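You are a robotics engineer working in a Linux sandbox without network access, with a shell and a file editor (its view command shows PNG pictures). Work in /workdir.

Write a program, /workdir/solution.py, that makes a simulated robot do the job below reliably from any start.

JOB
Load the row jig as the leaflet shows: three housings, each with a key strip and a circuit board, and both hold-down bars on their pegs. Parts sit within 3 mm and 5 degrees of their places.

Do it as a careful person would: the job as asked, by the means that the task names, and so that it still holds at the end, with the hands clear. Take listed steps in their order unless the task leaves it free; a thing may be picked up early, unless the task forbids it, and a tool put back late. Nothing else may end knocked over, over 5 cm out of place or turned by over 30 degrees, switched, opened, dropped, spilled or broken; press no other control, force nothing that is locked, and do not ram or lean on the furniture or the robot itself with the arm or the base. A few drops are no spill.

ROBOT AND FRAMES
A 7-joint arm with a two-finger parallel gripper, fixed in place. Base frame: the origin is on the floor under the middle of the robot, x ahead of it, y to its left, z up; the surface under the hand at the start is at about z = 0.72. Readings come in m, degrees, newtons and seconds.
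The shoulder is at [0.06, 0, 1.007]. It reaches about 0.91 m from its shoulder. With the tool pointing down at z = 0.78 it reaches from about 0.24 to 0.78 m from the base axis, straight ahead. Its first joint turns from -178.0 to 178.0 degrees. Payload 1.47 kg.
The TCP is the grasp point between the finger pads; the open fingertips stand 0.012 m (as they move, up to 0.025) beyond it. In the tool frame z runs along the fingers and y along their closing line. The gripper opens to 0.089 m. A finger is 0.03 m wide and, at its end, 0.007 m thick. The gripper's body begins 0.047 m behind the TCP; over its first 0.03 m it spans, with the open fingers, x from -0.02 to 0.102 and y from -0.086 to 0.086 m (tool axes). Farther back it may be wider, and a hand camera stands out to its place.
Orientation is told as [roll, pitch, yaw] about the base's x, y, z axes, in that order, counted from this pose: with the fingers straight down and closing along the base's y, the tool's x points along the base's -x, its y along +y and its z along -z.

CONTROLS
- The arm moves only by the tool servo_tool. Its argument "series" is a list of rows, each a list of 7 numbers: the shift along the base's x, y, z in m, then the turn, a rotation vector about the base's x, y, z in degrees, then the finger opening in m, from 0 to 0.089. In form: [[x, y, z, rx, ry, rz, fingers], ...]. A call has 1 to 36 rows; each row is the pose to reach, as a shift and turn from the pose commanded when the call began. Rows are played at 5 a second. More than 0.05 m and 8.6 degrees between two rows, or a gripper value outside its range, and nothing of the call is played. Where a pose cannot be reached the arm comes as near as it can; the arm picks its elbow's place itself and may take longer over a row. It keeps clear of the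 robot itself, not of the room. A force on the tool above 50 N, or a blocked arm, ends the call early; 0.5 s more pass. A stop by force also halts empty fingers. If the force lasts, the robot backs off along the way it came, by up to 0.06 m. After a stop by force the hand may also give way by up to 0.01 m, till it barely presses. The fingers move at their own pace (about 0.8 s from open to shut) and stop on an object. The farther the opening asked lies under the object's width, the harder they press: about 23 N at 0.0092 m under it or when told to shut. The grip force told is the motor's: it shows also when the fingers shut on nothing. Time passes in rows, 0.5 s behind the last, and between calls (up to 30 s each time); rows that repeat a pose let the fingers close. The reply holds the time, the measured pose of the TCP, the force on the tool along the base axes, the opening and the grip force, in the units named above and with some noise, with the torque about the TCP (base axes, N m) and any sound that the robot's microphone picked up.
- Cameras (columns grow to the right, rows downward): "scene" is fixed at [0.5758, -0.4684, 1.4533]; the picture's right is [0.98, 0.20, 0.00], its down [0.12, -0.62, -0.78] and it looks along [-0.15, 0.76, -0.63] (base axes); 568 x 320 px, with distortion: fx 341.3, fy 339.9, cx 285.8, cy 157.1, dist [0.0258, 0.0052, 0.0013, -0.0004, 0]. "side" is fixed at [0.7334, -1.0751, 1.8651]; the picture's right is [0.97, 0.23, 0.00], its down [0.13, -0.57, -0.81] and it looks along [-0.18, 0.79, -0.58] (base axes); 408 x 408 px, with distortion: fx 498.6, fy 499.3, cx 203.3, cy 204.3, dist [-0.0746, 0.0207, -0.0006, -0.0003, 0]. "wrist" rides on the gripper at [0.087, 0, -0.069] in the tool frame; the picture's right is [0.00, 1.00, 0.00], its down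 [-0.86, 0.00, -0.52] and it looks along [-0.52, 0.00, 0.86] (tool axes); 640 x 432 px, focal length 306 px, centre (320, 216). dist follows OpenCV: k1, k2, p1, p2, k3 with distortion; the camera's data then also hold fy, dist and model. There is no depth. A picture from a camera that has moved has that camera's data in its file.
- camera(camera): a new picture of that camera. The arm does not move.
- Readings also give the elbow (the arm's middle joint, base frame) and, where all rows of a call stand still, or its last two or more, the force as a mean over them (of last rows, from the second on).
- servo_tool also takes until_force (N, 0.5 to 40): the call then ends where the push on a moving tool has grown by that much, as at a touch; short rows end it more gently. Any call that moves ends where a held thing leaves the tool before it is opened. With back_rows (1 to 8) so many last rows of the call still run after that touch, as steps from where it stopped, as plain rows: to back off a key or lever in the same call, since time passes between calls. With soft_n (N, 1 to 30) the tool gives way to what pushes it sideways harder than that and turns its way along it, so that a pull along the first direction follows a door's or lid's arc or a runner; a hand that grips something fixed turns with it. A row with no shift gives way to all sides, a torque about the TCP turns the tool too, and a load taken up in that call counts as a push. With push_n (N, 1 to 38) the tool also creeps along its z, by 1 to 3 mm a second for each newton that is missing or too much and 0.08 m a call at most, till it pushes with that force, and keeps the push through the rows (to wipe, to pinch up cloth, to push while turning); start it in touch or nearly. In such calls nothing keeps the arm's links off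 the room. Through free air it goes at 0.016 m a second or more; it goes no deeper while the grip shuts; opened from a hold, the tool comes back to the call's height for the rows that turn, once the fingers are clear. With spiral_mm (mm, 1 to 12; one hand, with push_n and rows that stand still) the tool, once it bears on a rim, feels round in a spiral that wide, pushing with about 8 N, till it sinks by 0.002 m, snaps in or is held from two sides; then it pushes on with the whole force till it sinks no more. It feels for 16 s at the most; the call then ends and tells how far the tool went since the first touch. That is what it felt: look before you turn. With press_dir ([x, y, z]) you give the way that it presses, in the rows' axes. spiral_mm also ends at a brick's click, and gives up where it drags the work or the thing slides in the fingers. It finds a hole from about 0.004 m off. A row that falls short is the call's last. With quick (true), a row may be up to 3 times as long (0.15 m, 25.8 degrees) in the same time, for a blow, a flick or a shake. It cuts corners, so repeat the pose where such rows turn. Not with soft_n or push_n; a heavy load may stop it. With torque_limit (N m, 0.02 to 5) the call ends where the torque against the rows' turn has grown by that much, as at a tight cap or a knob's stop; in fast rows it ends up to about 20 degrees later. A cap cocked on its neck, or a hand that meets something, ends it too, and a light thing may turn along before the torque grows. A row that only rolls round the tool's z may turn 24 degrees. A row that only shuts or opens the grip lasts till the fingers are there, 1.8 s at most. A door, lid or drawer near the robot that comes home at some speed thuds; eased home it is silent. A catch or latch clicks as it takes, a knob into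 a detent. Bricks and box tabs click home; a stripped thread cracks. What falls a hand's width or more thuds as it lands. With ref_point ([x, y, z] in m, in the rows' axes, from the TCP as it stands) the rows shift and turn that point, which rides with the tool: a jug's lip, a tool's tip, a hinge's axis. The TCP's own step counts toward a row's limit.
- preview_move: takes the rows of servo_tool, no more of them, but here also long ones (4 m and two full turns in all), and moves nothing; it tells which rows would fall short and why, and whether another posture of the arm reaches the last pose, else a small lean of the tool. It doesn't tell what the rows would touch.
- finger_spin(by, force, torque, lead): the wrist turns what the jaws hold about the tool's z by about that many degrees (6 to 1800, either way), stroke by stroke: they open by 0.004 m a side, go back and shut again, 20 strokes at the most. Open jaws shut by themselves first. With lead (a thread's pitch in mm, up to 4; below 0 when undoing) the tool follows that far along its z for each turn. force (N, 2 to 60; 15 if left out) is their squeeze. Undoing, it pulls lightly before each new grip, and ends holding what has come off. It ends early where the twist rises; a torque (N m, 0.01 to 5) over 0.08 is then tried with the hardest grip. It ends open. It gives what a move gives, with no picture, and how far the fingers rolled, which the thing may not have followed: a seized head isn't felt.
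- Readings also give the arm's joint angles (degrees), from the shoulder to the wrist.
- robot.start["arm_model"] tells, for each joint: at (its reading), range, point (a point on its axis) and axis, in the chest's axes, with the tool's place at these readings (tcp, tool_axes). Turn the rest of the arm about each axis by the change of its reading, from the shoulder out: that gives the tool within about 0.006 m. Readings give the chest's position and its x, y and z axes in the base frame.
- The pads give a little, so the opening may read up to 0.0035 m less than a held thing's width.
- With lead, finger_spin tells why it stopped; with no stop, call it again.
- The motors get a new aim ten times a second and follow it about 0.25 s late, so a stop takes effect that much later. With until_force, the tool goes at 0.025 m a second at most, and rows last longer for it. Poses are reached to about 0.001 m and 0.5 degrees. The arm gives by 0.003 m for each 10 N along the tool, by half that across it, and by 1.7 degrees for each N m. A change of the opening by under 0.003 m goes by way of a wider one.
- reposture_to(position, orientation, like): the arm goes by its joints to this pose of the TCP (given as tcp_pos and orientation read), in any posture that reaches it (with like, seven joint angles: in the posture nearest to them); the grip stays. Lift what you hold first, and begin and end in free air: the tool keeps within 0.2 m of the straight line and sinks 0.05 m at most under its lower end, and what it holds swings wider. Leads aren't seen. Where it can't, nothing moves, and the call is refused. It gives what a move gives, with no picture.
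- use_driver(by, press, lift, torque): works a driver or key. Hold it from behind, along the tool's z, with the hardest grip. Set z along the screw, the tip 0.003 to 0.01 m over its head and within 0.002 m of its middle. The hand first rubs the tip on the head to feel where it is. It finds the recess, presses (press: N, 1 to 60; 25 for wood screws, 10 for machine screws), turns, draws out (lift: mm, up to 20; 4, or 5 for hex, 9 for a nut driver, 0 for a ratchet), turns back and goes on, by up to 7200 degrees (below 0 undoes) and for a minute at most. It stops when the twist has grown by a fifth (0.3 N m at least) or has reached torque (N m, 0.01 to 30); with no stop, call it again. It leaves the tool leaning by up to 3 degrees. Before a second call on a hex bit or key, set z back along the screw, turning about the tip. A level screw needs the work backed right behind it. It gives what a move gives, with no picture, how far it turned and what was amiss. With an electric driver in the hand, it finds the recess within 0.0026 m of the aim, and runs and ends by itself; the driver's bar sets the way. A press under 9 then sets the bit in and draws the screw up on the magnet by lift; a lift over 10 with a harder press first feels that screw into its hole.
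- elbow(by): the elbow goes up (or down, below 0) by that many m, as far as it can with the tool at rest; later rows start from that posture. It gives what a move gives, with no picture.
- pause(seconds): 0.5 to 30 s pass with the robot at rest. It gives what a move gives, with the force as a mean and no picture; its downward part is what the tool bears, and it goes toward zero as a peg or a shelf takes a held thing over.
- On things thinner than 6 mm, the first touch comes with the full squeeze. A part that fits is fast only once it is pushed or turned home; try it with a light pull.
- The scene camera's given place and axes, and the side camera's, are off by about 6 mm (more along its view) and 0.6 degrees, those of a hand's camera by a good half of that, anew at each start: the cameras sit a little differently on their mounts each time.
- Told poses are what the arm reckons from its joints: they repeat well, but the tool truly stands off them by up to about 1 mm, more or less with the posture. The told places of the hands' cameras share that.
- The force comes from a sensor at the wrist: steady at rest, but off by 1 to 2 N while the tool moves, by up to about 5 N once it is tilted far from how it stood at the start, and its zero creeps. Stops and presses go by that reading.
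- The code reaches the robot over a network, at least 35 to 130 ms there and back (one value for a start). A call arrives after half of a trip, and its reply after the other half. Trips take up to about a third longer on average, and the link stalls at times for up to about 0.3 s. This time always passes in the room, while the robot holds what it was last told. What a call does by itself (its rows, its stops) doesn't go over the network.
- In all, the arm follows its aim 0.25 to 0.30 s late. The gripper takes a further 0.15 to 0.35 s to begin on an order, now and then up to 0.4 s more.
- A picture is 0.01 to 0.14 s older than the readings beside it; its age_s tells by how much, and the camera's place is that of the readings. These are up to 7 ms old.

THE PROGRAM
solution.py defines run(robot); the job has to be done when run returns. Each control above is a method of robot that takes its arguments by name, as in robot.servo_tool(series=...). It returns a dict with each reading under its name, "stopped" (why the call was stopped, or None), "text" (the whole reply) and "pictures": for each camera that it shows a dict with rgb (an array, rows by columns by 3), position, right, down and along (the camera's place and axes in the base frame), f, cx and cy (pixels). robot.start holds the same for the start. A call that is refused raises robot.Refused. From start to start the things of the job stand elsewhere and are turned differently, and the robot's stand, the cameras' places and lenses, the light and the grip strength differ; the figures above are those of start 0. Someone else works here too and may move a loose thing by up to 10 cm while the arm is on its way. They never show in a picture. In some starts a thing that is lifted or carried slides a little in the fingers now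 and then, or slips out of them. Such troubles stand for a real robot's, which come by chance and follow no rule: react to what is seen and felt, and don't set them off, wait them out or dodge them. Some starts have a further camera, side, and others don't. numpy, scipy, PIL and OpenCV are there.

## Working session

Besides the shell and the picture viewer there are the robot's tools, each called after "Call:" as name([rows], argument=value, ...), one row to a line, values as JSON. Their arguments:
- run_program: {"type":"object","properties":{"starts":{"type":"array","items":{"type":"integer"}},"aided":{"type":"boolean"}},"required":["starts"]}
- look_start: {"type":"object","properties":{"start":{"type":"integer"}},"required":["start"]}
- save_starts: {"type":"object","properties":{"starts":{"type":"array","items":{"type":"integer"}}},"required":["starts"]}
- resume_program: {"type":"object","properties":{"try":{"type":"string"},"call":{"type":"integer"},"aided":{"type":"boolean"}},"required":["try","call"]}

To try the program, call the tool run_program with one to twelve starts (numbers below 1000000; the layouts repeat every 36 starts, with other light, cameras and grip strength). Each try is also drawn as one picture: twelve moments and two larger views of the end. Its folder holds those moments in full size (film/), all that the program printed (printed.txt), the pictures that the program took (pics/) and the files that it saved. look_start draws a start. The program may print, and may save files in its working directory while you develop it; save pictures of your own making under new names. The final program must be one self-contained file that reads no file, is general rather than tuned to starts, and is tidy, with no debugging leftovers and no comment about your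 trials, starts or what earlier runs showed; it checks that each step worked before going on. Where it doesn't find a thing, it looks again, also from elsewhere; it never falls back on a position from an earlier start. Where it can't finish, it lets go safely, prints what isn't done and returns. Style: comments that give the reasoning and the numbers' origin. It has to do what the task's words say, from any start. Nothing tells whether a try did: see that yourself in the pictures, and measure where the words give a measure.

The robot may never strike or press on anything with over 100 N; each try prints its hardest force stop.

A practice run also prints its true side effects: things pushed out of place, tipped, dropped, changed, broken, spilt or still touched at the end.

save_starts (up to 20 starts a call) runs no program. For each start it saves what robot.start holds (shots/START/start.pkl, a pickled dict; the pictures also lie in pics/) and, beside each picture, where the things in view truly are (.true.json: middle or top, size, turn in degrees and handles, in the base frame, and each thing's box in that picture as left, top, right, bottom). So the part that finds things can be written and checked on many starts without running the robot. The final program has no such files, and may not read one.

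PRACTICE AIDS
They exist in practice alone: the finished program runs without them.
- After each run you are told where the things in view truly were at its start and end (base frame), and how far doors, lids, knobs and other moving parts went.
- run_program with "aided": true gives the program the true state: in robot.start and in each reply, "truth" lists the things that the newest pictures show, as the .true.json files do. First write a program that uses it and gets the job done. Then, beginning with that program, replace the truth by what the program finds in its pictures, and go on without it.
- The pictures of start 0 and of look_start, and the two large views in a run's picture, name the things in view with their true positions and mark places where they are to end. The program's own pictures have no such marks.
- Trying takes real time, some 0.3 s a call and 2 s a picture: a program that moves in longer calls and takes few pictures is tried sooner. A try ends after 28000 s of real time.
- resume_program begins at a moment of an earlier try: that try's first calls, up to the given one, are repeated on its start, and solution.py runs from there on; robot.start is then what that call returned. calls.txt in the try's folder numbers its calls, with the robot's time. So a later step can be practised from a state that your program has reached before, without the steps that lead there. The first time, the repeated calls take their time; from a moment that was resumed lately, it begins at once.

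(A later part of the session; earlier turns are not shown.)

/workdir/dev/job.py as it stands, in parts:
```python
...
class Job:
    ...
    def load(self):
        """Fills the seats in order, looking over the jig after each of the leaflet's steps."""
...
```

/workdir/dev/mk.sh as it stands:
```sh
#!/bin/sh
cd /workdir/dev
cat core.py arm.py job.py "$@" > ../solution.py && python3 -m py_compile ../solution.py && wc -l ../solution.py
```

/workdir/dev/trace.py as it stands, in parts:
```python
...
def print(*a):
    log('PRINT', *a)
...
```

```bash
cd /workdir/dev; sed -n 300,546p core.py
```

```text
def board_shape():
    """Origin: in the top face; the wings lie toward +y, the connectors toward +x."""
    s = Shape()
    for line in ([(70, 29.05), (-70, 29.05)], [(-40, -29.05), (44, -29.05)], [(73.5, 11), (73.5, 27)],
                 [(-73.5, 27), (-73.5, 11)], [(-71, 9.1), (-53, 9.1)], [(58, 9.1), (71, 9.1)],
                 [(-48.5, 5), (-48.5, -21)]):
        s.path(line, 0, layer='green')
    s.rectangle(-2.2, -1, 25.2, 5.95, 0.3, layer='green', sign=-1)   # the label
    for side in (-1, 1):
        s.circle(side * 69.15, 20.3, 1.5, 0, count=6, layer='green', sign=-1)
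    s.rectangle(49.4, -11.5, 3.5, 6.3, 6.8, layer='red', use=FINE)  # the red connector
    s.paint(range(-40, 41, 10), (-18, 15, 24), 0, 'green', 12)
    s.solid(49.5, -3, 2.7, 14.5, 0.3, 6.2)
    s.solid(0, 0, 47, 28, -1.5, -0.3)
    s.solid(0, 0, 20, 10, -4, -1.5)
    s.solid(0, 19, 72, 9, -1.5, -0.3)
    return s


def bar_shape():
    """Origin: under the knob; x along the bar."""
    s = Shape()
    under, tipped = s.other_side((0, 180)), s.other_side((0, 90), (180, 90))
    for side in (-1, 1):
        for face, z in ((s, 10), (under, 0)):
            for a, b in ((-150, -14), (14, 150)):
                face.path([(side * a, -side * 7.9), (side * b, -side * 7.9)], z, step=8, layer='red')
            face.path([(side * 151.8, -side * 6), (side * 151.8, side * 6)], z, step=3, layer='red')
            face.circle(side * 143, 0, 3.4, z, layer='red', sign=-1)
        tipped.path([(-150 * side, 5 - 5 * side), (150 * side, 5 - 5 * side)], 7.9, step=12, layer='red')
        tipped.path([(151.8 * side, 5 - 4 * side), (151.8 * side, 5 + 4 * side)], 7.9, step=1.5, layer='red')
        # Only the knob, or its absence, tells which way up the bar is; so these edges get many points.
        tipped.path([(8.9 * side, 17), (8.9 * side, 28)], 0, step=0.7, sign=0, use=FINE)
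        under.path([(-14 * side, -7.9 * side), (14 * side, -7.9 * side)], 0, step=0.7, layer='red', use=FINE)
    s.circle(0, 0, 8.9, 29.8, count=16, sign=0)
    s.paint(range(-135, 136, 10), [0], 5, 'red', 40)                # on its axis, to serve for every side
    s.solid(0, 0, 7, 7, 11, 29)
    s.solid(0, 0, 151, 7, 0, 9.5)
    return s


# ---------------------------------------------------------------- finding and measuring

def match_edges(shape, T, view, span, use):
    """Looks across each visible edge point, `span` pixels either way, for the picture's edge.
    Gives the points, their normals in the picture, the edges found and how clear these are."""
    eye = apply(inv(T), view.camera[:3, 3])
    points = shape.points.copy()
    points[:, 2] -= shape.skirt * (((eye - points) * shape.out).sum(1) > 0)
    seen = (shape.use & use > 0) & view.shows(apply(T, points)) & ~hidden(points, eye, shape.boxes)
    points, out, layer, sign = points[seen], shape.out[seen], shape.layer[seen], shape.sign[seen, None]
    uv = view.project(apply(T, points))
    along = view.project(apply(T, points + np.cross((0, 0, 0.1 * MM), out))) - uv
    along /= np.linalg.norm(along, axis=1, keepdims=True) + 1e-12
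    normal = along[:, ::-1] * (1, -1)
    normal *= np.sign(((view.project(apply(T, points + 0.1 * MM * out)) - uv) * normal).sum(1, keepdims=True))
    steps = np.arange(-np.ceil(span) - 1.5, np.ceil(span) + 1.6, 0.5)
    profile = np.zeros((len(points), len(steps)))
    for name in set(layer):
        mine = layer == name
        line = uv[mine, None] + normal[mine, None] * steps[:, None]
        profile[mine] = np.mean([sample(view.layer(name), line + k * along[mine, None]) for k in (-1.2, 0, 1.2)], 0)
    fall = (profile[:, :-4] - profile[:, 4:]) / 2
    fall = np.where(sign == 0, np.abs(fall), fall * sign)
    left, mid, right, steps = fall[:, :-2], fall[:, 1:-1], fall[:, 2:], steps[3:-3]
    # Of several edges a strong and near one wins; the root keeps a far, glaring one from winning.
    merit = np.sqrt(np.maximum(mid, 0)) * ((mid >= left) & (mid > right)) * np.exp(-0.7 * (steps / span) ** 2)
    rows, best = np.arange(len(points)), merit.argmax(1)
    a, b, c = left[rows, best], mid[rows, best], right[rows, best]
    offset = steps[best] + 0.25 * np.clip((a - c) / np.minimum(a - 2 * b + c, -1e-6), -1, 1)
    # Grain gives slopes of about 1 a pixel; from 4 on an edge counts fully.
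    clear = np.clip((b - 1.0) / 3.0, 0, 1) * (merit[rows, best] > 0)
    return points, normal, uv + normal * offset[:, None], clear, sign[:, 0]


# score: the share of the visible edge points that lie on an edge; seen: how many of all are visible
Fit = namedtuple('Fit', 'pose score seen')

# How far a pose may be from its guess (one sigma): shifts along and turns about the thing's own axes.
LYING = np.array([10 * MM, 10 * MM, 0.5 * MM, 0.2 * DEG, 0.2 * DEG, 5 * DEG])
LOOSE = np.array([10 * MM, 10 * MM, 5 * MM, 5 * DEG, 5 * DEG, 5 * DEG])
# The stated error of the hand camera's mount, which is largest along its view.
MOUNT_SLACK = np.array([3 * MM, 3 * MM, 8 * MM, 0.4 * DEG, 0.4 * DEG, 0.4 * DEG])


def fit(shape, guess, views, slack=LYING, spans=((6, ROUGH), (3, ROUGH), (3, FINE), (2, FINE), (1.5, FINE)),
        mount=False):
    """Moves the shape from the guess until its edges lie on those in the pictures, searching in ever
    narrower spans. With `mount` the views' common mounting error is fitted too, and set in them."""
    slack = np.r_[slack, MOUNT_SLACK] if mount else slack
    slack = np.r_[slack, 0.4]       # blur lets bright things look larger, by a fraction of a pixel
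    x = np.zeros(len(slack))        # in sigmas

    def state(x):
        d = x * slack
        return guess @ pose(d[:3], d[3:6]), [v.told @ pose(d[6:9], d[9:12]) if mount else v.camera for v in views]

    def misses(x):
        T, cameras = state(x)
        return np.concatenate([
            ((view.project(apply(T, points), camera) - found) * normal).sum(1) + x[-1] * slack[-1] * sign
            for view, camera, (points, normal, found, _, sign) in zip(views, cameras, matches)])

    for span, use in spans:
        matches = [match_edges(shape, state(x)[0], view, span, use) for view in views]
        clear = np.concatenate([m[3] for m in matches])
        if len(clear) < 10:
            return Fit(guess, 0.0, 0.0)
        miss = misses(x)
        slope = np.array([misses(x + 1e-3 * e) - miss for e in np.eye(len(x))]).T / 1e-3
        step = np.zeros(len(x))
        for scale in span * np.array([1, 0.6, 0.4, 0.3, 0.3]):
            # Neighbouring points err alike, so each counts as if it were good to only a pixel.
            weight = clear / (1 + ((miss + slope @ step) / scale) ** 2) ** 2
            step = np.linalg.solve(slope.T * weight @ slope + np.eye(len(x)), -slope.T * weight @ miss - x)
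        x = x + step
        T, cameras = state(x)
        for view, camera in zip(views, cameras):
            view.camera = camera
    score = np.mean(np.minimum(2 * clear, 1) * (np.abs(misses(x)) < 1))
    return Fit(T, float(score), len(clear) / np.count_nonzero(shape.use & use))


def search(shape, views, frame, half_size, yaws, cell, count):
    """Rough places of a shape that lies level in the plane of `frame`, within `half_size` of its origin.
    The pictures are laid flat at the height of the shape's outline, and the outline is tried at every
    cell and yaw against their edge directions. Gives (score, pose) for the best places."""
    rough = shape.use & ROUGH > 0
    points, out, layers = shape.points[rough], shape.out[rough] * shape.sign[rough, None], shape.layer[rough]
    margin = int(np.linalg.norm(points[:, :2], axis=1).max() / cell) + 2
    nx, ny = (np.array(half_size) / cell).astype(int)
    x, y = np.meshgrid(np.arange(-nx - margin, nx + margin + 1), np.arange(-ny - margin, ny + margin + 1))
    grid = apply(frame, np.stack([x * cell, y * cell, np.full(x.shape, np.median(points[:, 2]))], -1))
    fields, total = {name: np.zeros((2,) + x.shape, np.float32) for name in set(layers)}, 1e-4
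    for view in views:
        coarse = grid[::4, ::4]
        seen = view.shows(coarse.reshape(-1, 3)).reshape(coarse.shape[:2]).astype(np.uint8)
        seen = cv2.erode(np.kron(seen, np.ones((4, 4), np.uint8))[:x.shape[0], :x.shape[1]], np.ones((5, 5)))
        ray = view.camera[:3, 3] - grid
        weight = seen * (ray[..., 2] / np.linalg.norm(ray, axis=2)) ** 4    # steep views distort least
        total = total + weight
        for name, field in fields.items():
            image = cv2.GaussianBlur(sample(view.layer(name), view.project(grid)), (0, 0), 0.8)
            rise = np.array(np.gradient(image)[::-1])
            field -= weight * rise / (np.hypot(*rise) + 4)                  # direction counts, not contrast
    fields = {name: [cv2.GaussianBlur((f / total).astype(np.float32), (0, 0), 0.8) for f in field]
              for name, field in fields.items()}
    best = np.full((2 * ny + 1, 2 * nx + 1), -1e9, np.float32)
    best_yaw = np.zeros(best.shape)
    for yaw in yaws:
        turn = flat(0, 0, 0, yaw)
        score = np.zeros_like(best)
        cells = np.rint(apply(turn, points) / cell).astype(int) + margin
        for (i, j, _), n, name in zip(cells, apply(turn, out), layers):
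            for axis in (0, 1):
                score = cv2.scaleAdd(fields[name][axis][j:j + 2 * ny + 1, i:i + 2 * nx + 1], n[axis], score)
        best_yaw[score > best] = yaw
        best = np.maximum(best, score)
    found = []
    for _ in range(count):
        j, i = np.unravel_index(best.argmax(), best.shape)
        T = flat((i - nx) * cell, (j - ny) * cell, 0, best_yaw[j, i])
        found.append((best[j, i] / len(points), frame @ T))
        # Another of the same kind can't have its middle inside this one.
        taken = apply(T, cv2.boxPoints(cv2.minAreaRect(np.float32(points[:, :2]))) @ np.eye(2, 3))
        cv2.fillConvexPoly(best, np.int32(taken[:, :2] / cell + (nx, ny)), -1e9)
    return found


def has_colour(shape, T, views):
    """Other things have straight edges too; this asks whether the face between them is the part's."""
    if shape.colour is None:
        return True
    points, layer, least = shape.colour
    points = apply(T, points)
    values = np.concatenate([sample(v.layer(layer), v.project(points)[None])[0][v.shows(points)] for v in views])
    return len(values) > 0 and np.mean(values > least) > 0.4        # glare may whiten the rest


def masked(views, things):
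    """The views with these (shape, pose) things standing in the way."""
    views = [copy.copy(view) for view in views]
    for view in views:
        view.blockers = view.blockers + [(T, shape.boxes) for shape, T in things]
    return views


NEAR = ((4, FINE), (3, FINE), (2, FINE), (1.5, FINE))
FAR = ((10, ROUGH), (6, ROUGH), (6, FINE), (4, FINE), (3, FINE), (2, FINE), (1.5, FINE))


def refit(shape, guess, views, slack, good, tries):
    """A fit near the guess; while that scores less than `good`, wider ones from scattered guesses."""
    frame, shape = shape.upper_side(guess)
    guess = guess @ frame
    scatter = np.random.default_rng(0).normal(size=(tries, 6)) * slack * np.linspace(0, 0.7, tries)[:, None]
    best = fit(shape, guess, views, slack, NEAR)
    for k, d in enumerate(scatter):
        if best.score >= good:
            break
        start = (best.pose if k % 2 else guess) @ pose(d[:3], d[3:])
        best = max(best, fit(shape, start, views, slack, FAR), key=lambda f: f.score)
    return best._replace(pose=best.pose @ inv(frame))


# ---------------------------------------------------------------- room to move

def faces(boxes, step):
    """Points on the two z faces of boxes."""
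    points = []
    for x0, x1, y0, y1, z0, z1 in boxes:
        x, y = (np.linspace(a, b, int((b - a) / step) + 2) for a, b in ((x0, x1), (y0, y1)))
        points.append(np.stack(np.meshgrid(x, y, (z0, z1)), -1).reshape(-1, 3))
    return np.vstack(points)


def finger_points(opening):
    """The fingers' ends and the steps by which they thicken, in the tool frame."""
    w, tip = opening / 2 / MM, tip_length(opening) / MM
    return np.array([(x, side * (w + y), tip - up) for x in np.linspace(-15, 15, 11) for side in (-1, 1)
                     for y, up in ((0, 0), (3.5, 0), (7, 0), (10, 14), (13, 16), (19, 38), (25, 38))]) * MM


# The lower face of the gripper's body and camera, from the robot's data.
BODY = np.array([(x, y, -47) for x in np.linspace(-20, 102, 13) for y in np.linspace(-86, 86, 18)]) * MM


class Relief:
    """How high the known things stand over the bench, on a 1 mm grid round the jig."""

    HALF = np.array([800, 400])

    def __init__(self, jig, things, margin=1):
        self.back = inv(jig)
        self.height = np.zeros(2 * self.HALF + 1, np.float32)
        for shape, T in things:
            points = apply(self.back @ T, faces(shape.boxes, 1.5 * MM))
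            np.maximum.at(self.height, self.cells(points), np.float32(points[:, 2]))
        self.height = cv2.dilate(self.height, np.ones((2 * margin + 1,) * 2))

    def cells(self, points):
        return tuple(np.clip(np.rint(points[:, :2] / MM).astype(int) + self.HALF, 0, 2 * self.HALF).T)

    def depth(self, T, points):
        """By how much a body at T, given by points on it, has to rise to be clear."""
        points = apply(self.back @ T, points)
        return (self.height[self.cells(points)] - points[:, 2]).max()
```

```bash
cd /workdir; ls; ls shots | wc -l; python3 - <<'E'
import pickle,glob,json,numpy as np
rows=[]
for d in sorted(glob.glob('shots/*/start.pkl'), key=lambda s:int(s.split('/')[1])):
    s=pickle.load(open(d,'rb'))
    w=s['pictures']['wrist']
    t=json.load(open(sorted(glob.glob(d.replace('start.pkl','pics/*scene*.true.json')))[0]))
    things=t if isinstance(t,list) else t.get('things',t)
    jig=[x for x in things if 'jig' in str(x.get('name',''))] if isinstance(things,list) else things
    print(d.split('/')[1], s['chest position'], np.round(s['tcp_pos'],3), round(w['f'],1), list(s['pictures']), [ (j.get('middle') or j.get('top')) for j in jig][:1] if isinstance(jig,list) else '')
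E
```

```text
__pycache__
dev
pics
runs
shots
solution.py
start0
view
36
0 [-0.0, -0.0, 1.0071] [0.144 0.391 1.023] 305.7 ['scene', 'wrist', 'side'] []
1 [-0.0002, 0.0002, 1.0069] [0.312 0.245 1.007] 305.7 ['scene', 'wrist', 'side'] []
2 [0.0001, -0.0, 1.0068] [0.189 0.31  0.976] 305.7 ['scene', 'wrist', 'side'] []
3 [0.0, -0.0001, 1.007] [0.406 0.346 1.082] 305.7 ['scene', 'wrist', 'side'] []
4 [0.0, 0.0, 1.0069] [0.45  0.082 0.977] 305.7 ['scene', 'wrist', 'side'] []
5 [-0.0, 0.0002, 1.0072] [0.457 0.075 1.066] 305.7 ['scene', 'wrist', 'side'] []
6 [0.0001, -0.0001, 1.007] [ 0.435 -0.309  1.042] 305.7 ['scene', 'wrist', 'side'] []
7 [-0.0, 0.0, 1.0071] [0.456 0.08  1.   ] 305.7 ['scene', 'wrist', 'side'] []
8 [0.0, 0.0, 1.0071] [0.391 0.014 1.074] 305.7 ['scene', 'wrist', 'side'] []
9 [-0.0, -0.0001, 1.0071] [0.263 0.283 0.976] 305.7 ['scene', 'wrist', 'side'] []
10 [0.0001, -0.0001, 1.0071] [0.153 0.499 1.024] 305.7 ['scene', 'wrist', 'side'] []
11 [0.0001, 0.0, 1.0069] [ 0.417 -0.333  1.077] 305.7 ['scene', 'wrist', 'side'] []
12 [0.0, -0.0001, 1.007] [ 0.462 -0.02   0.979] 305.7 ['scene', 'wrist', 'side'] []
13 [-0.0001, 0.0001, 1.007] [0.407 0.221 1.078] 305.7 ['scene', 'wrist', 'side'] []
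14 [-0.0, 0.0, 1.007] [0.457 0.276 0.998] 305.7 ['scene', 'wrist', 'side'] []
15 [0.0, 0.0, 1.0069] [0.237 0.304 1.048] 305.7 ['scene', 'wrist', 'side'] []
16 [-0.0001, 0.0002, 1.0069] [0.417 0.056 1.022] 305.7 ['scene', 'wrist', 'side'] []
17 [0.0001, -0.0, 1.0071] [0.372 0.124 1.026] 305.7 ['scene', 'wrist', 'side'] []
18 [0.0001, 0.0001, 1.007] [0.152 0.384 0.979] 305.7 ['scene', 'wrist', 'side'] []
19 [0.0001, 0.0001, 1.0068] [0.198 0.428 1.017] 305.7 ['scene', 'wrist', 'side'] []
20 [-0.0001, 0.0002, 1.0068] [0.463 0.266 0.975] 305.7 ['scene', 'wrist', 'side'] []
21 [0.0002, 0.0, 1.0068] [0.255 0.369 1.002] 305.7 ['scene', 'wrist', 'side'] []
22 [0.0001, 0.0, 1.007] [ 0.458 -0.065  1.078] 305.7 ['scene', 'wrist', 'side'] []
23 [0.0001, -0.0001, 1.007] [0.434 0.039 1.075] 305.7 ['scene', 'wrist', 'side'] []
24 [-0.0, -0.0001, 1.007] [0.303 0.364 1.061] 305.7 ['scene', 'wrist', 'side'] []
25 [0.0002, 0.0001, 1.0069] [ 0.454 -0.094  1.064] 305.7 ['scene', 'wrist', 'side'] []
26 [0.0002, -0.0001, 1.0069] [0.456 0.082 1.055] 305.7 ['scene', 'wrist', 'side'] []
27 [0.0001, -0.0002, 1.0069] [ 0.462 -0.037  1.   ] 305.7 ['scene', 'wrist', 'side'] []
28 [-0.0, 0.0, 1.007] [0.411 0.212 1.066] 305.7 ['scene', 'wrist', 'side'] []
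29 [-0.0, -0.0001, 1.0071] [0.043 0.381 0.999] 305.7 ['scene', 'wrist', 'side'] []
30 [-0.0, 0.0001, 1.0069] [0.31  0.351 1.018] 305.7 ['scene', 'wrist', 'side'] []
31 [0.0001, -0.0001, 1.0069] [0.09  0.444 1.03 ] 305.7 ['scene', 'wrist', 'side'] []
32 [-0.0001, 0.0, 1.007] [0.4   0.354 1.06 ] 305.7 ['scene', 'wrist', 'side'] []
33 [0.0001, 0.0001, 1.0071] [0.447 0.293 1.008] 305.7 ['scene', 'wrist', 'side'] []
34 [-0.0, 0.0, 1.0069] [0.253 0.333 1.023] 305.7 ['scene', 'wrist', 'side'] []
35 [-0.0, 0.0001, 1.0069] [0.398 0.207 1.05 ] 305.7 ['scene', 'wrist', 'side'] []
```

```bash
cd /workdir/dev; ./mk.sh; cd ..; awk 'length>120{print FILENAME": "FNR": "length}' solution.py; python3 -m pyflakes solution.py 2>/dev/null; grep -n -i -E "truth|open\(|pickle|debug|trial|start [0-9]|imwrite|\.save" solution.py; grep -n "print(" solution.py
```

```text
1335 ../solution.py
1297:            print(f'{seat.name}: {mishap}')
1329:            print('The jig was not found.')
1331:        print(f'The robot refused a move: {refusal}')
1335:    print(f'Not in place: {", ".join(missing)}.' if missing else 'The jig is loaded.')
```

Call:
run_program(starts=[216,219,222,225,228,231,234,237,240,243,246,249])

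```text
start 216: the program ran to its end; ended at 679 s after 478 calls; force stops 0; side effects: none; picture: runs/051_start216/film.png
truly, at the start (base frame, m): control panel housing middle [0.118, 0.539, 0.735], turned -53.0 degrees; rubber key strip middle [0.674, 0.275, 0.735], turned -44.0 degrees; display circuit board middle [0.525, 0.124, 0.738], turned -46.0 degrees; control panel housing middle [0.196, 0.619, 0.735], turned -44.0 degrees; rubber key strip middle [0.7, 0.297, 0.735], turned -46.0 degrees; display circuit board middle [0.58, 0.179, 0.738], turned -44.0 degrees; control panel housing middle [0.278, 0.689, 0.735], turned -51.0 degrees; rubber key strip middle [0.725, 0.32, 0.735], turned -45.0 degrees; display circuit board middle [0.635, 0.234, 0.738], turned -46.0 degrees; hold-down bar middle [0.691, 0.131, 0.735], turned -42.0 degrees; hold-down bar middle [0.766, 0.097, 0.735], turned 132.0 degrees
truly, at the end (base frame, m): control panel housing middle [0.363, 0.335, 0.745], turned -45.0 degrees; rubber key strip middle [0.377, 0.35, 0.737], turned -45.0 degrees; display circuit board middle [0.364, 0.337, 0.747], turned -45.0 degrees; control panel housing middle [0.425, 0.396, 0.745], turned -45.0 degrees; rubber key strip middle [0.44, 0.411, 0.737], turned -45.0 degrees; display circuit board middle [0.488, 0.461, 0.747], turned -44.0 degrees; control panel housing middle [0.488, 0.458, 0.745], turned -45.0 degrees; rubber key strip middle [0.503, 0.473, 0.737], turned -45.0 degrees; display circuit board middle [0.427, 0.399, 0.747], turned -45.0 degrees; hold-down bar middle [0.358, 0.462, 0.765], turned -45.0 degrees; hold-down bar middle [0.491, 0.33, 0.765], turned 135.0 degrees; leaflet middle [0.605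, 0.629, 0.853], turned -44.0 degrees; foam parts rest middle [0.616, 0.214, 0.727], turned -45.0 degrees
truly, parts that move: mailer left inner wall turns from 90 (shut) to 0 (open) degrees: 0 at the start, 0 to 0 on the way, 0 at the end
The jig is loaded.

start 219: the program ran to its end; ended at 1108 s after 829 calls; force stops 0; side effects: none; picture: runs/051_start219/film.png
truly, at the start (base frame, m): control panel housing middle [0.078, 0.494, 0.735], turned -40.0 degrees; rubber key strip middle [0.624, 0.243, 0.735], turned -45.0 degrees; display circuit board middle [0.473, 0.094, 0.738], turned -47.0 degrees; control panel housing middle [0.166, 0.579, 0.735], turned -52.0 degrees; rubber key strip middle [0.649, 0.265, 0.735], turned -46.0 degrees; display circuit board middle [0.528, 0.149, 0.738], turned -44.0 degrees; control panel housing middle [0.256, 0.653, 0.735], turned -45.0 degrees; rubber key strip middle [0.675, 0.287, 0.735], turned -45.0 degrees; display circuit board middle [0.584, 0.203, 0.738], turned -46.0 degrees; hold-down bar middle [0.647, 0.111, 0.735], turned -44.0 degrees; hold-down bar middle [0.699, 0.09, 0.735], turned -42.0 degrees; foam parts rest middle [0.564, 0.182, 0.727], turned -46.0 degrees
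truly, at the end (base frame, m): control panel housing middle [0.328, 0.299, 0.745], turned -45.0 degrees; rubber key strip middle [0.343, 0.314, 0.737], turned -45.0 degrees; display circuit board middle [0.451, 0.425, 0.747], turned -45.0 degrees; control panel housing middle [0.388, 0.361, 0.745], turned -45.0 degrees; rubber key strip middle [0.404, 0.376, 0.737], turned -44.0 degrees; display circuit board middle [0.327, 0.301, 0.747], turned -46.0 degrees; control panel housing middle [0.452, 0.423, 0.745], turned -45.0 degrees; rubber key strip middle [0.467, 0.438, 0.737], turned -46.0 degrees; display circuit board middle [0.389, 0.361, 0.747], turned -45.0 degrees; hold-down bar middle [0.322, 0.426, 0.765], turned -45.0 degrees; hold-down bar middle [0.454, 0.294, 0.765], turned -45.0 degrees; leaflet middle [0.576, 0.593, 0.853], turned -46.0 degrees; foam parts rest middle [0.564, 0.182, 0.727], turned -46.0 degrees
truly, parts that move: mailer left inner wall turns from 90 (shut) to 0 (open) degrees: 0 at the start, 0 to 0 on the way, 0 at the end
front housing: it is not where it was
middle housing: it slipped out of the fingers
middle key strip: it slipped out of the fingers
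The jig is loaded.

start 222: the program ran to its end; ended at 836 s after 574 calls; force stops 0; side effects: none; picture: runs/051_start222/film.png
truly, at the start (base frame, m): control panel housing middle [0.338, 0.243, 0.735], turned -91.0 degrees; rubber key strip middle [0.509, -0.334, 0.735], turned -90.0 degrees; display circuit board middle [0.297, -0.333, 0.738], turned -91.0 degrees; control panel housing middle [0.435, 0.262, 0.735], turned 91.0 degrees; rubber key strip middle [0.542, -0.336, 0.735], turned -91.0 degrees; display circuit board middle [0.374, -0.334, 0.738], turned -89.0 degrees; control panel housing middle [0.573, 0.242, 0.735], turned -79.0 degrees; rubber key strip middle [0.576, -0.338, 0.735], turned -90.0 degrees; display circuit board middle [0.453, -0.334, 0.738], turned -91.0 degrees; hold-down bar middle [0.424, -0.444, 0.735], turned -90.0 degrees; hold-down bar middle [0.452, -0.545, 0.735], turned 94.0 degrees; leaflet middle [0.725, -0.141, 0.853], turned -89.0 degrees
truly, at the end (base frame, m): control panel housing middle [0.343, -0.07, 0.745], turned -90.0 degrees; rubber key strip middle [0.364, -0.07, 0.737], turned -90.0 degrees; display circuit board middle [0.52, -0.069, 0.747], turned -90.0 degrees; control panel housing middle [0.431, -0.069, 0.745], turned -90.0 degrees; rubber key strip middle [0.452, -0.068, 0.737], turned -90.0 degrees; display circuit board middle [0.344, -0.069, 0.747], turned -90.0 degrees; control panel housing middle [0.519, -0.07, 0.745], turned -90.0 degrees; rubber key strip middle [0.54, -0.07, 0.737], turned -90.0 degrees; display circuit board middle [0.432, -0.068, 0.747], turned -89.0 degrees; hold-down bar middle [0.43, 0.024, 0.765], turned -90.0 degrees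; hold-down bar middle [0.429, -0.163, 0.765], turned 90.0 degrees; leaflet middle [0.725, -0.141, 0.853], turned -89.0 degrees; foam parts rest middle [0.424, -0.335, 0.727], turned -90.0 degrees
truly, parts that move: mailer left inner wall turns from 90 (shut) to 0 (open) degrees: 0 at the start, 0 to 0 on the way, 0 at the end
middle housing: it slipped out of the fingers
back housing: it slipped out of the fingers
The jig is loaded.

start 225: the program ran to its end; ended at 628 s after 455 calls; force stops 0; side effects: none; picture: runs/051_start225/film.png
truly, at the start (base frame, m): control panel housing middle [0.142, 0.521, 0.735], turned -50.0 degrees; rubber key strip middle [0.663, 0.265, 0.735], turned -45.0 degrees; display circuit board middle [0.512, 0.116, 0.738], turned -47.0 degrees; control panel housing middle [0.201, 0.618, 0.735], turned -47.0 degrees; rubber key strip middle [0.688, 0.287, 0.735], turned -46.0 degrees; display circuit board middle [0.568, 0.17, 0.738], turned -44.0 degrees; control panel housing middle [0.335, 0.78, 0.735], turned 40.0 degrees; rubber key strip middle [0.713, 0.309, 0.735], turned -45.0 degrees; display circuit board middle [0.623, 0.225, 0.738], turned -46.0 degrees; hold-down bar middle [0.692, 0.142, 0.735], turned -45.0 degrees; hold-down bar middle [0.769, 0.051, 0.735], turned 108.0 degrees
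truly, at the end (base frame, m): control panel housing middle [0.363, 0.334, 0.745], turned -45.0 degrees; rubber key strip middle [0.379, 0.349, 0.737], turned -45.0 degrees; display circuit board middle [0.488, 0.459, 0.747], turned -45.0 degrees; control panel housing middle [0.425, 0.396, 0.745], turned -45.0 degrees; rubber key strip middle [0.44, 0.41, 0.737], turned -45.0 degrees; display circuit board middle [0.363, 0.336, 0.747], turned -45.0 degrees; control panel housing middle [0.488, 0.458, 0.745], turned -45.0 degrees; rubber key strip middle [0.503, 0.473, 0.737], turned -45.0 degrees; display circuit board middle [0.425, 0.398, 0.747], turned -44.0 degrees; hold-down bar middle [0.358, 0.461, 0.765], turned -45.0 degrees; hold-down bar middle [0.49, 0.329, 0.765], turned 135.0 degrees; leaflet middle [0.657, 0.578, 0.853], turned -43.0 degrees; foam parts rest middle [0.604, 0.204, 0.727], turned -45.0 degrees
truly, parts that move: mailer left inner wall turns from 90 (shut) to 0 (open) degrees: 0 at the start, 0 to 0 on the way, 0 at the end; mailer left wall top turns from 90 (shut) to 0 (open) degrees: 0 at the start, 0 to 0 on the way, 0 at the end
middle housing: it is not where it was
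back housing: the way is blocked
The jig is loaded.

start 228: the program ran to its end; ended at 721 s after 555 calls; force stops 0; side effects: none; picture: runs/051_start228/film.png
truly, at the start (base frame, m): control panel housing middle [0.011, 0.52, 0.735], turned -48.0 degrees; rubber key strip middle [0.568, 0.248, 0.735], turned -43.0 degrees; display circuit board middle [0.422, 0.093, 0.738], turned -45.0 degrees; control panel housing middle [0.102, 0.581, 0.735], turned -44.0 degrees; rubber key strip middle [0.593, 0.27, 0.735], turned -44.0 degrees; display circuit board middle [0.476, 0.15, 0.738], turned -42.0 degrees; control panel housing middle [0.165, 0.688, 0.735], turned -45.0 degrees; rubber key strip middle [0.617, 0.293, 0.735], turned -43.0 degrees; display circuit board middle [0.53, 0.206, 0.738], turned -44.0 degrees; hold-down bar middle [0.621, 0.077, 0.735], turned -46.0 degrees; hold-down bar middle [0.649, 0.031, 0.735], turned 139.0 degrees; foam parts rest middle [0.511, 0.185, 0.727], turned -44.0 degrees; key carton middle [0.707, -0.135, 0.728], turned 43.0 degrees; relay carton middle [0.805, -0.027, 0.73], turned -41.0 degrees
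truly, at the end (base frame, m): control panel housing middle [0.319, 0.361, 0.745], turned -45.0 degrees; rubber key strip middle [0.272, 0.314, 0.737], turned -45.0 degrees; display circuit board middle [0.258, 0.301, 0.747], turned -45.0 degrees; control panel housing middle [0.256, 0.299, 0.745], turned -45.0 degrees; rubber key strip middle [0.333, 0.376, 0.737], turned -46.0 degrees; display circuit board middle [0.382, 0.426, 0.747], turned -45.0 degrees; control panel housing middle [0.381, 0.424, 0.745], turned -45.0 degrees; rubber key strip middle [0.396, 0.439, 0.737], turned -45.0 degrees; display circuit board middle [0.319, 0.364, 0.747], turned -46.0 degrees; hold-down bar middle [0.252, 0.427, 0.765], turned -45.0 degrees; hold-down bar middle [0.385, 0.294, 0.765], turned 135.0 degrees; leaflet middle [0.463, 0.631, 0.853], turned -43.0 degrees; foam parts rest middle [0.511, 0.185, 0.727], turned -44.0 degrees
truly, parts that move: mailer left inner wall turns from 90 (shut) to 0 (open) degrees: 0 at the start, 0 to 0 on the way, 0 at the end; mailer left wall top turns from 90 (shut) to 0 (open) degrees: 0 at the start, 0 to 0 on the way, 0 at the end
front housing: it is not where it was
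The jig is loaded.

start 231: the program ran to its end; ended at 591 s after 430 calls; force stops 0; side effects: none; picture: runs/051_start231/film.png
truly, at the start (base frame, m): control panel housing middle [0.044, 0.481, 0.735], turned 143.0 degrees; rubber key strip middle [0.597, 0.199, 0.735], turned -47.0 degrees; display circuit board middle [0.44, 0.056, 0.738], turned -49.0 degrees; control panel housing middle [0.13, 0.547, 0.735], turned -47.0 degrees; rubber key strip middle [0.624, 0.22, 0.735], turned -48.0 degrees; display circuit board middle [0.498, 0.108, 0.738], turned -47.0 degrees; control panel housing middle [0.305, 0.705, 0.735], turned 42.0 degrees; rubber key strip middle [0.65, 0.241, 0.735], turned -48.0 degrees; display circuit board middle [0.556, 0.16, 0.738], turned -49.0 degrees; hold-down bar middle [0.648, 0.085, 0.735], turned -44.0 degrees; hold-down bar middle [0.735, -0.026, 0.735], turned 131.0 degrees
truly, at the end (base frame, m): control panel housing middle [0.354, 0.326, 0.745], turned -45.0 degrees; rubber key strip middle [0.308, 0.278, 0.737], turned -45.0 degrees; display circuit board middle [0.292, 0.266, 0.747], turned -45.0 degrees; control panel housing middle [0.293, 0.264, 0.745], turned -45.0 degrees; rubber key strip middle [0.369, 0.341, 0.737], turned -45.0 degrees; display circuit board middle [0.418, 0.389, 0.747], turned -45.0 degrees; control panel housing middle [0.417, 0.388, 0.745], turned -45.0 degrees; rubber key strip middle [0.432, 0.403, 0.737], turned -45.0 degrees; display circuit board middle [0.354, 0.327, 0.747], turned -45.0 degrees; hold-down bar middle [0.288, 0.391, 0.765], turned -45.0 degrees; hold-down bar middle [0.42, 0.259, 0.765], turned 135.0 degrees; leaflet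 middle [0.565, 0.536, 0.853], turned -45.0 degrees; foam parts rest middle [0.536, 0.141, 0.727], turned -48.0 degrees
truly, parts that move: mailer left inner wall turns from 90 (shut) to 0 (open) degrees: 0 at the start, 0 to 0 on the way, 0 at the end; mailer left wall top turns from 90 (shut) to 0 (open) degrees: 0 at the start, 0 to 0 on the way, 0 at the end
back key strip: it slipped out of the fingers
The jig is loaded.

start 234: the program ran to its end; ended at 1463 s after 966 calls; force stops 0; side effects: none; picture: runs/051_start234/film.png
truly, at the start (base frame, m): control panel housing middle [0.084, 0.505, 0.735], turned -42.0 degrees; rubber key strip middle [0.627, 0.236, 0.735], turned -46.0 degrees; display circuit board middle [0.474, 0.089, 0.738], turned -47.0 degrees; control panel housing middle [0.154, 0.579, 0.735], turned -44.0 degrees; rubber key strip middle [0.653, 0.257, 0.735], turned -47.0 degrees; display circuit board middle [0.53, 0.142, 0.738], turned -45.0 degrees; control panel housing middle [0.26, 0.703, 0.735], turned -28.0 degrees; rubber key strip middle [0.678, 0.279, 0.735], turned -46.0 degrees; display circuit board middle [0.587, 0.196, 0.738], turned -47.0 degrees; hold-down bar middle [0.661, 0.087, 0.735], turned -43.0 degrees; hold-down bar middle [0.754, -0.004, 0.735], turned 124.0 degrees
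truly, at the end (base frame, m): control panel housing middle [0.326, 0.299, 0.745], turned -45.0 degrees; rubber key strip middle [0.341, 0.315, 0.737], turned -44.0 degrees; display circuit board middle [0.453, 0.425, 0.747], turned -44.0 degrees; control panel housing middle [0.39, 0.361, 0.745], turned -45.0 degrees; rubber key strip middle [0.405, 0.376, 0.737], turned -45.0 degrees; display circuit board middle [0.328, 0.301, 0.747], turned -45.0 degrees; control panel housing middle [0.452, 0.423, 0.745], turned -45.0 degrees; rubber key strip middle [0.467, 0.438, 0.737], turned -45.0 degrees; display circuit board middle [0.392, 0.362, 0.747], turned -44.0 degrees; hold-down bar middle [0.322, 0.427, 0.765], turned -45.0 degrees; hold-down bar middle [0.455, 0.294, 0.765], turned 135.0 degrees; leaflet middle [0.993, 0.193, 0.853], turned -45.0 degrees; relay carton middle [0.875, -0.027, 0.73], turned -41.0 degrees; foam parts rest middle [0.567, 0.176, 0.727], turned -46.0 degrees; key carton middle [0.778, -0.135, 0.728], turned 43.0 degrees; mailer left inner wall middle [0.874, -0.181, 0.721], turned to 0.0 degrees (shut 90.0, open 0.0)
truly, parts that move: mailer left inner wall turns from 90 (shut) to 0 (open) degrees: 0 at the start, 0 to 0 on the way, 0 at the end; mailer left wall top turns from 90 (shut) to 0 (open) degrees: 0 at the start, 0 to 0 on the way, 0 at the end
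back housing: it slipped out of the fingers
back key strip: the fingers did not close on it
front circuit board: it slipped out of the fingers
front circuit board: it slipped out of the fingers
front circuit board: the fingers meet something
front circuit board: it slipped out of the fingers
left hold-down bar: it slipped out of the fingers
left hold-down bar: it slipped out of the fingers
back housing: it is not where it was
Not in place: back housing, back circuit board.

start 237: the program ran to its end; ended at 755 s after 568 calls; force stops 0; side effects: none; picture: runs/051_start237/film.png
truly, at the start (base frame, m): control panel housing middle [0.085, 0.488, 0.735], turned -45.0 degrees; rubber key strip middle [0.633, 0.256, 0.735], turned -45.0 degrees; display circuit board middle [0.483, 0.105, 0.738], turned -46.0 degrees; control panel housing middle [0.165, 0.596, 0.735], turned -48.0 degrees; rubber key strip middle [0.658, 0.278, 0.735], turned -46.0 degrees; display circuit board middle [0.538, 0.16, 0.738], turned -44.0 degrees; control panel housing middle [0.245, 0.672, 0.735], turned -53.0 degrees; rubber key strip middle [0.683, 0.3, 0.735], turned -45.0 degrees; display circuit board middle [0.593, 0.215, 0.738], turned -46.0 degrees; hold-down bar middle [0.671, 0.128, 0.735], turned -43.0 degrees; hold-down bar middle [0.738, 0.025, 0.735], turned -72.0 degrees; foam parts rest middle [0.574, 0.194, 0.727], turned -45.0 degrees
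truly, at the end (base frame, m): control panel housing middle [0.328, 0.299, 0.745], turned -45.0 degrees; rubber key strip middle [0.343, 0.315, 0.737], turned -45.0 degrees; display circuit board middle [0.327, 0.302, 0.747], turned -44.0 degrees; control panel housing middle [0.39, 0.362, 0.745], turned -45.0 degrees; rubber key strip middle [0.405, 0.377, 0.737], turned -45.0 degrees; display circuit board middle [0.39, 0.364, 0.747], turned -44.0 degrees; control panel housing middle [0.452, 0.424, 0.745], turned -45.0 degrees; rubber key strip middle [0.467, 0.439, 0.737], turned -45.0 degrees; display circuit board middle [0.453, 0.426, 0.747], turned -45.0 degrees; hold-down bar middle [0.323, 0.427, 0.765], turned -45.0 degrees; hold-down bar middle [0.455, 0.295, 0.765], turned -45.0 degrees; leaflet middle [0.589, 0.573, 0.853], turned -45.0 degrees; foam parts rest middle [0.574, 0.194, 0.727], turned -45.0 degrees
truly, parts that move: mailer left inner wall turns from 90 (shut) to 0 (open) degrees: 0 at the start, 0 to 0 on the way, 0 at the end; mailer left wall top turns from 90 (shut) to 0 (open) degrees: 0 at the start, 0 to 0 on the way, 0 at the end
The jig is loaded.

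start 240: the program ran to its end; ended at 486 s after 350 calls; force stops 0; side effects: none; picture: runs/051_start240/film.png
truly, at the start (base frame, m): control panel housing middle [0.151, 0.487, 0.735], turned -41.0 degrees; rubber key strip middle [0.69, 0.233, 0.735], turned -46.0 degrees; display circuit board middle [0.537, 0.085, 0.738], turned -47.0 degrees; control panel housing middle [0.233, 0.566, 0.735], turned -41.0 degrees; rubber key strip middle [0.715, 0.254, 0.735], turned -47.0 degrees; display circuit board middle [0.593, 0.139, 0.738], turned -45.0 degrees; control panel housing middle [0.302, 0.644, 0.735], turned -46.0 degrees; rubber key strip middle [0.741, 0.276, 0.735], turned -46.0 degrees; display circuit board middle [0.65, 0.193, 0.738], turned -47.0 degrees; hold-down bar middle [0.737, 0.117, 0.735], turned -45.0 degrees; hold-down bar middle [0.828, 0.017, 0.735], turned 153.0 degrees; foam parts rest middle [0.63, 0.172, 0.727], turned -46.0 degrees
truly, at the end (base frame, m): control panel housing middle [0.399, 0.298, 0.745], turned -45.0 degrees; rubber key strip middle [0.414, 0.313, 0.737], turned -45.0 degrees; display circuit board middle [0.524, 0.425, 0.747], turned -45.0 degrees; control panel housing middle [0.461, 0.361, 0.745], turned -45.0 degrees; rubber key strip middle [0.476, 0.375, 0.737], turned -45.0 degrees; display circuit board middle [0.399, 0.299, 0.747], turned -44.0 degrees; control panel housing middle [0.523, 0.423, 0.745], turned -45.0 degrees; rubber key strip middle [0.539, 0.438, 0.737], turned -45.0 degrees; display circuit board middle [0.461, 0.363, 0.747], turned -45.0 degrees; hold-down bar middle [0.394, 0.427, 0.765], turned -45.0 degrees; hold-down bar middle [0.527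, 0.294, 0.765], turned 135.0 degrees; leaflet middle [0.681, 0.548, 0.853], turned -46.0 degrees; foam parts rest middle [0.63, 0.172, 0.727], turned -46.0 degrees
truly, parts that move: mailer left inner wall turns from 90 (shut) to 0 (open) degrees: 0 at the start, 0 to 0 on the way, 0 at the end; mailer left wall top turns from 90 (shut) to 0 (open) degrees: 0 at the start, 0 to 0 on the way, 0 at the end
The jig is loaded.

start 243: the program ran to its end; ended at 986 s after 673 calls; force stops 0; side effects: none; picture: runs/051_start243/film.png
truly, at the start (base frame, m): control panel housing middle [0.078, 0.496, 0.735], turned -40.0 degrees; rubber key strip middle [0.632, 0.235, 0.735], turned -47.0 degrees; display circuit board middle [0.475, 0.092, 0.738], turned -49.0 degrees; control panel housing middle [0.173, 0.605, 0.735], turned -44.0 degrees; rubber key strip middle [0.659, 0.256, 0.735], turned -49.0 degrees; display circuit board middle [0.533, 0.144, 0.738], turned -47.0 degrees; control panel housing middle [0.279, 0.654, 0.737], turned -53.0 degrees; rubber key strip middle [0.685, 0.276, 0.735], turned -48.0 degrees; display circuit board middle [0.591, 0.196, 0.738], turned -49.0 degrees; hold-down bar middle [0.652, 0.097, 0.735], turned -45.0 degrees; hold-down bar middle [0.745, 0.041, 0.735], turned -51.0 degrees; foam parts rest middle [0.571, 0.176, 0.727], turned -48.0 degrees; leaflet middle [0.6, 0.572, 0.853], turned -45.0 degrees
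truly, at the end (base frame, m): control panel housing middle [0.328, 0.299, 0.745], turned -45.0 degrees; rubber key strip middle [0.343, 0.314, 0.737], turned -45.0 degrees; display circuit board middle [0.328, 0.302, 0.747], turned -45.0 degrees; control panel housing middle [0.453, 0.423, 0.745], turned -45.0 degrees; rubber key strip middle [0.404, 0.377, 0.737], turned -44.0 degrees; display circuit board middle [0.454, 0.424, 0.747], turned -44.0 degrees; control panel housing middle [0.389, 0.362, 0.745], turned -45.0 degrees; rubber key strip middle [0.468, 0.438, 0.737], turned -45.0 degrees; display circuit board middle [0.391, 0.364, 0.747], turned -45.0 degrees; hold-down bar middle [0.323, 0.426, 0.765], turned -45.0 degrees; hold-down bar middle [0.455, 0.294, 0.765], turned -45.0 degrees; leaflet middle [0.6, 0.572, 0.853], turned -45.0 degrees; foam parts rest middle [0.571, 0.176, 0.727], turned -48.0 degrees
truly, parts that move: mailer left inner wall turns from 90 (shut) to 0 (open) degrees: 0 at the start, 0 to 0 on the way, 0 at the end
middle key strip: it slipped out of the fingers
middle key strip: it slipped out of the fingers
middle circuit board: it slipped out of the fingers
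middle circuit board: the fingers did not close on it
The jig is loaded.

start 246: the program ran to its end; ended at 624 s after 449 calls; force stops 0; side effects: none; picture: runs/051_start246/film.png
truly, at the start (base frame, m): control panel housing middle [0.155, 0.429, 0.735], turned -47.0 degrees; rubber key strip middle [0.707, 0.167, 0.735], turned -45.0 degrees; display circuit board middle [0.556, 0.018, 0.738], turned -47.0 degrees; control panel housing middle [0.234, 0.527, 0.735], turned -45.0 degrees; rubber key strip middle [0.733, 0.189, 0.735], turned -46.0 degrees; display circuit board middle [0.611, 0.072, 0.738], turned -45.0 degrees; control panel housing middle [0.331, 0.603, 0.735], turned -42.0 degrees; rubber key strip middle [0.758, 0.211, 0.735], turned -45.0 degrees; display circuit board middle [0.667, 0.127, 0.738], turned -46.0 degrees; hold-down bar middle [0.723, 0.027, 0.735], turned -45.0 degrees; hold-down bar middle [0.773, 0.007, 0.735], turned -50.0 degrees; foam parts rest middle [0.648, 0.106, 0.727], turned -46.0 degrees
truly, at the end (base frame, m): control panel housing middle [0.399, 0.228, 0.745], turned -45.0 degrees; rubber key strip middle [0.414, 0.243, 0.737], turned -45.0 degrees; display circuit board middle [0.399, 0.231, 0.747], turned -45.0 degrees; control panel housing middle [0.46, 0.29, 0.745], turned -45.0 degrees; rubber key strip middle [0.476, 0.305, 0.737], turned -45.0 degrees; display circuit board middle [0.523, 0.354, 0.747], turned -45.0 degrees; control panel housing middle [0.523, 0.353, 0.745], turned -45.0 degrees; rubber key strip middle [0.538, 0.368, 0.737], turned -45.0 degrees; display circuit board middle [0.46, 0.292, 0.747], turned -46.0 degrees; hold-down bar middle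 [0.394, 0.356, 0.765], turned -45.0 degrees; hold-down bar middle [0.525, 0.223, 0.765], turned -45.0 degrees; leaflet middle [0.66, 0.503, 0.853], turned -46.0 degrees; foam parts rest middle [0.648, 0.106, 0.727], turned -46.0 degrees
truly, parts that move: mailer left inner wall turns from 90 (shut) to 0 (open) degrees: 0 at the start, 0 to 0 on the way, 0 at the end
middle housing: it slipped out of the fingers
middle key strip: it slipped out of the fingers
back key strip: the fingers did not close on it
The jig is loaded.

start 249: the program ran to its end; ended at 566 s after 404 calls; force stops 0; side effects: none; picture: runs/051_start249/film.png
truly, at the start (base frame, m): control panel housing middle [0.111, 0.445, 0.735], turned 148.0 degrees; rubber key strip middle [0.667, 0.203, 0.735], turned -45.0 degrees; display circuit board middle [0.515, 0.054, 0.738], turned -47.0 degrees; control panel housing middle [0.183, 0.547, 0.735], turned -46.0 degrees; rubber key strip middle [0.692, 0.225, 0.735], turned -46.0 degrees; display circuit board middle [0.571, 0.109, 0.738], turned -45.0 degrees; control panel housing middle [0.284, 0.627, 0.735], turned -44.0 degrees; rubber key strip middle [0.718, 0.246, 0.735], turned -46.0 degrees; display circuit board middle [0.627, 0.163, 0.738], turned -47.0 degrees; hold-down bar middle [0.682, 0.049, 0.735], turned -47.0 degrees; hold-down bar middle [0.741, -0.002, 0.735], turned -54.0 degrees
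truly, at the end (base frame, m): control panel housing middle [0.363, 0.264, 0.745], turned -45.0 degrees; rubber key strip middle [0.378, 0.279, 0.737], turned -44.0 degrees; display circuit board middle [0.364, 0.266, 0.747], turned -45.0 degrees; control panel housing middle [0.425, 0.325, 0.745], turned -45.0 degrees; rubber key strip middle [0.44, 0.34, 0.737], turned -46.0 degrees; display circuit board middle [0.489, 0.389, 0.747], turned -44.0 degrees; control panel housing middle [0.488, 0.388, 0.745], turned -45.0 degrees; rubber key strip middle [0.503, 0.403, 0.737], turned -45.0 degrees; display circuit board middle [0.426, 0.328, 0.747], turned -45.0 degrees; hold-down bar middle [0.358, 0.392, 0.765], turned -45.0 degrees; hold-down bar middle [0.491, 0.259, 0.765], turned -45.0 degrees; leaflet middle [0.61, 0.552, 0.853], turned -44.0 degrees; foam parts rest middle [0.607, 0.142, 0.727], turned -46.0 degrees
truly, parts that move: mailer left inner wall turns from 90 (shut) to 0 (open) degrees: 0 at the start, 0 to 0 on the way, 0 at the end; mailer left wall top turns from 90 (shut) to 0 (open) degrees: 0 at the start, 0 to 0 on the way, 0 at the end
The jig is loaded.
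```

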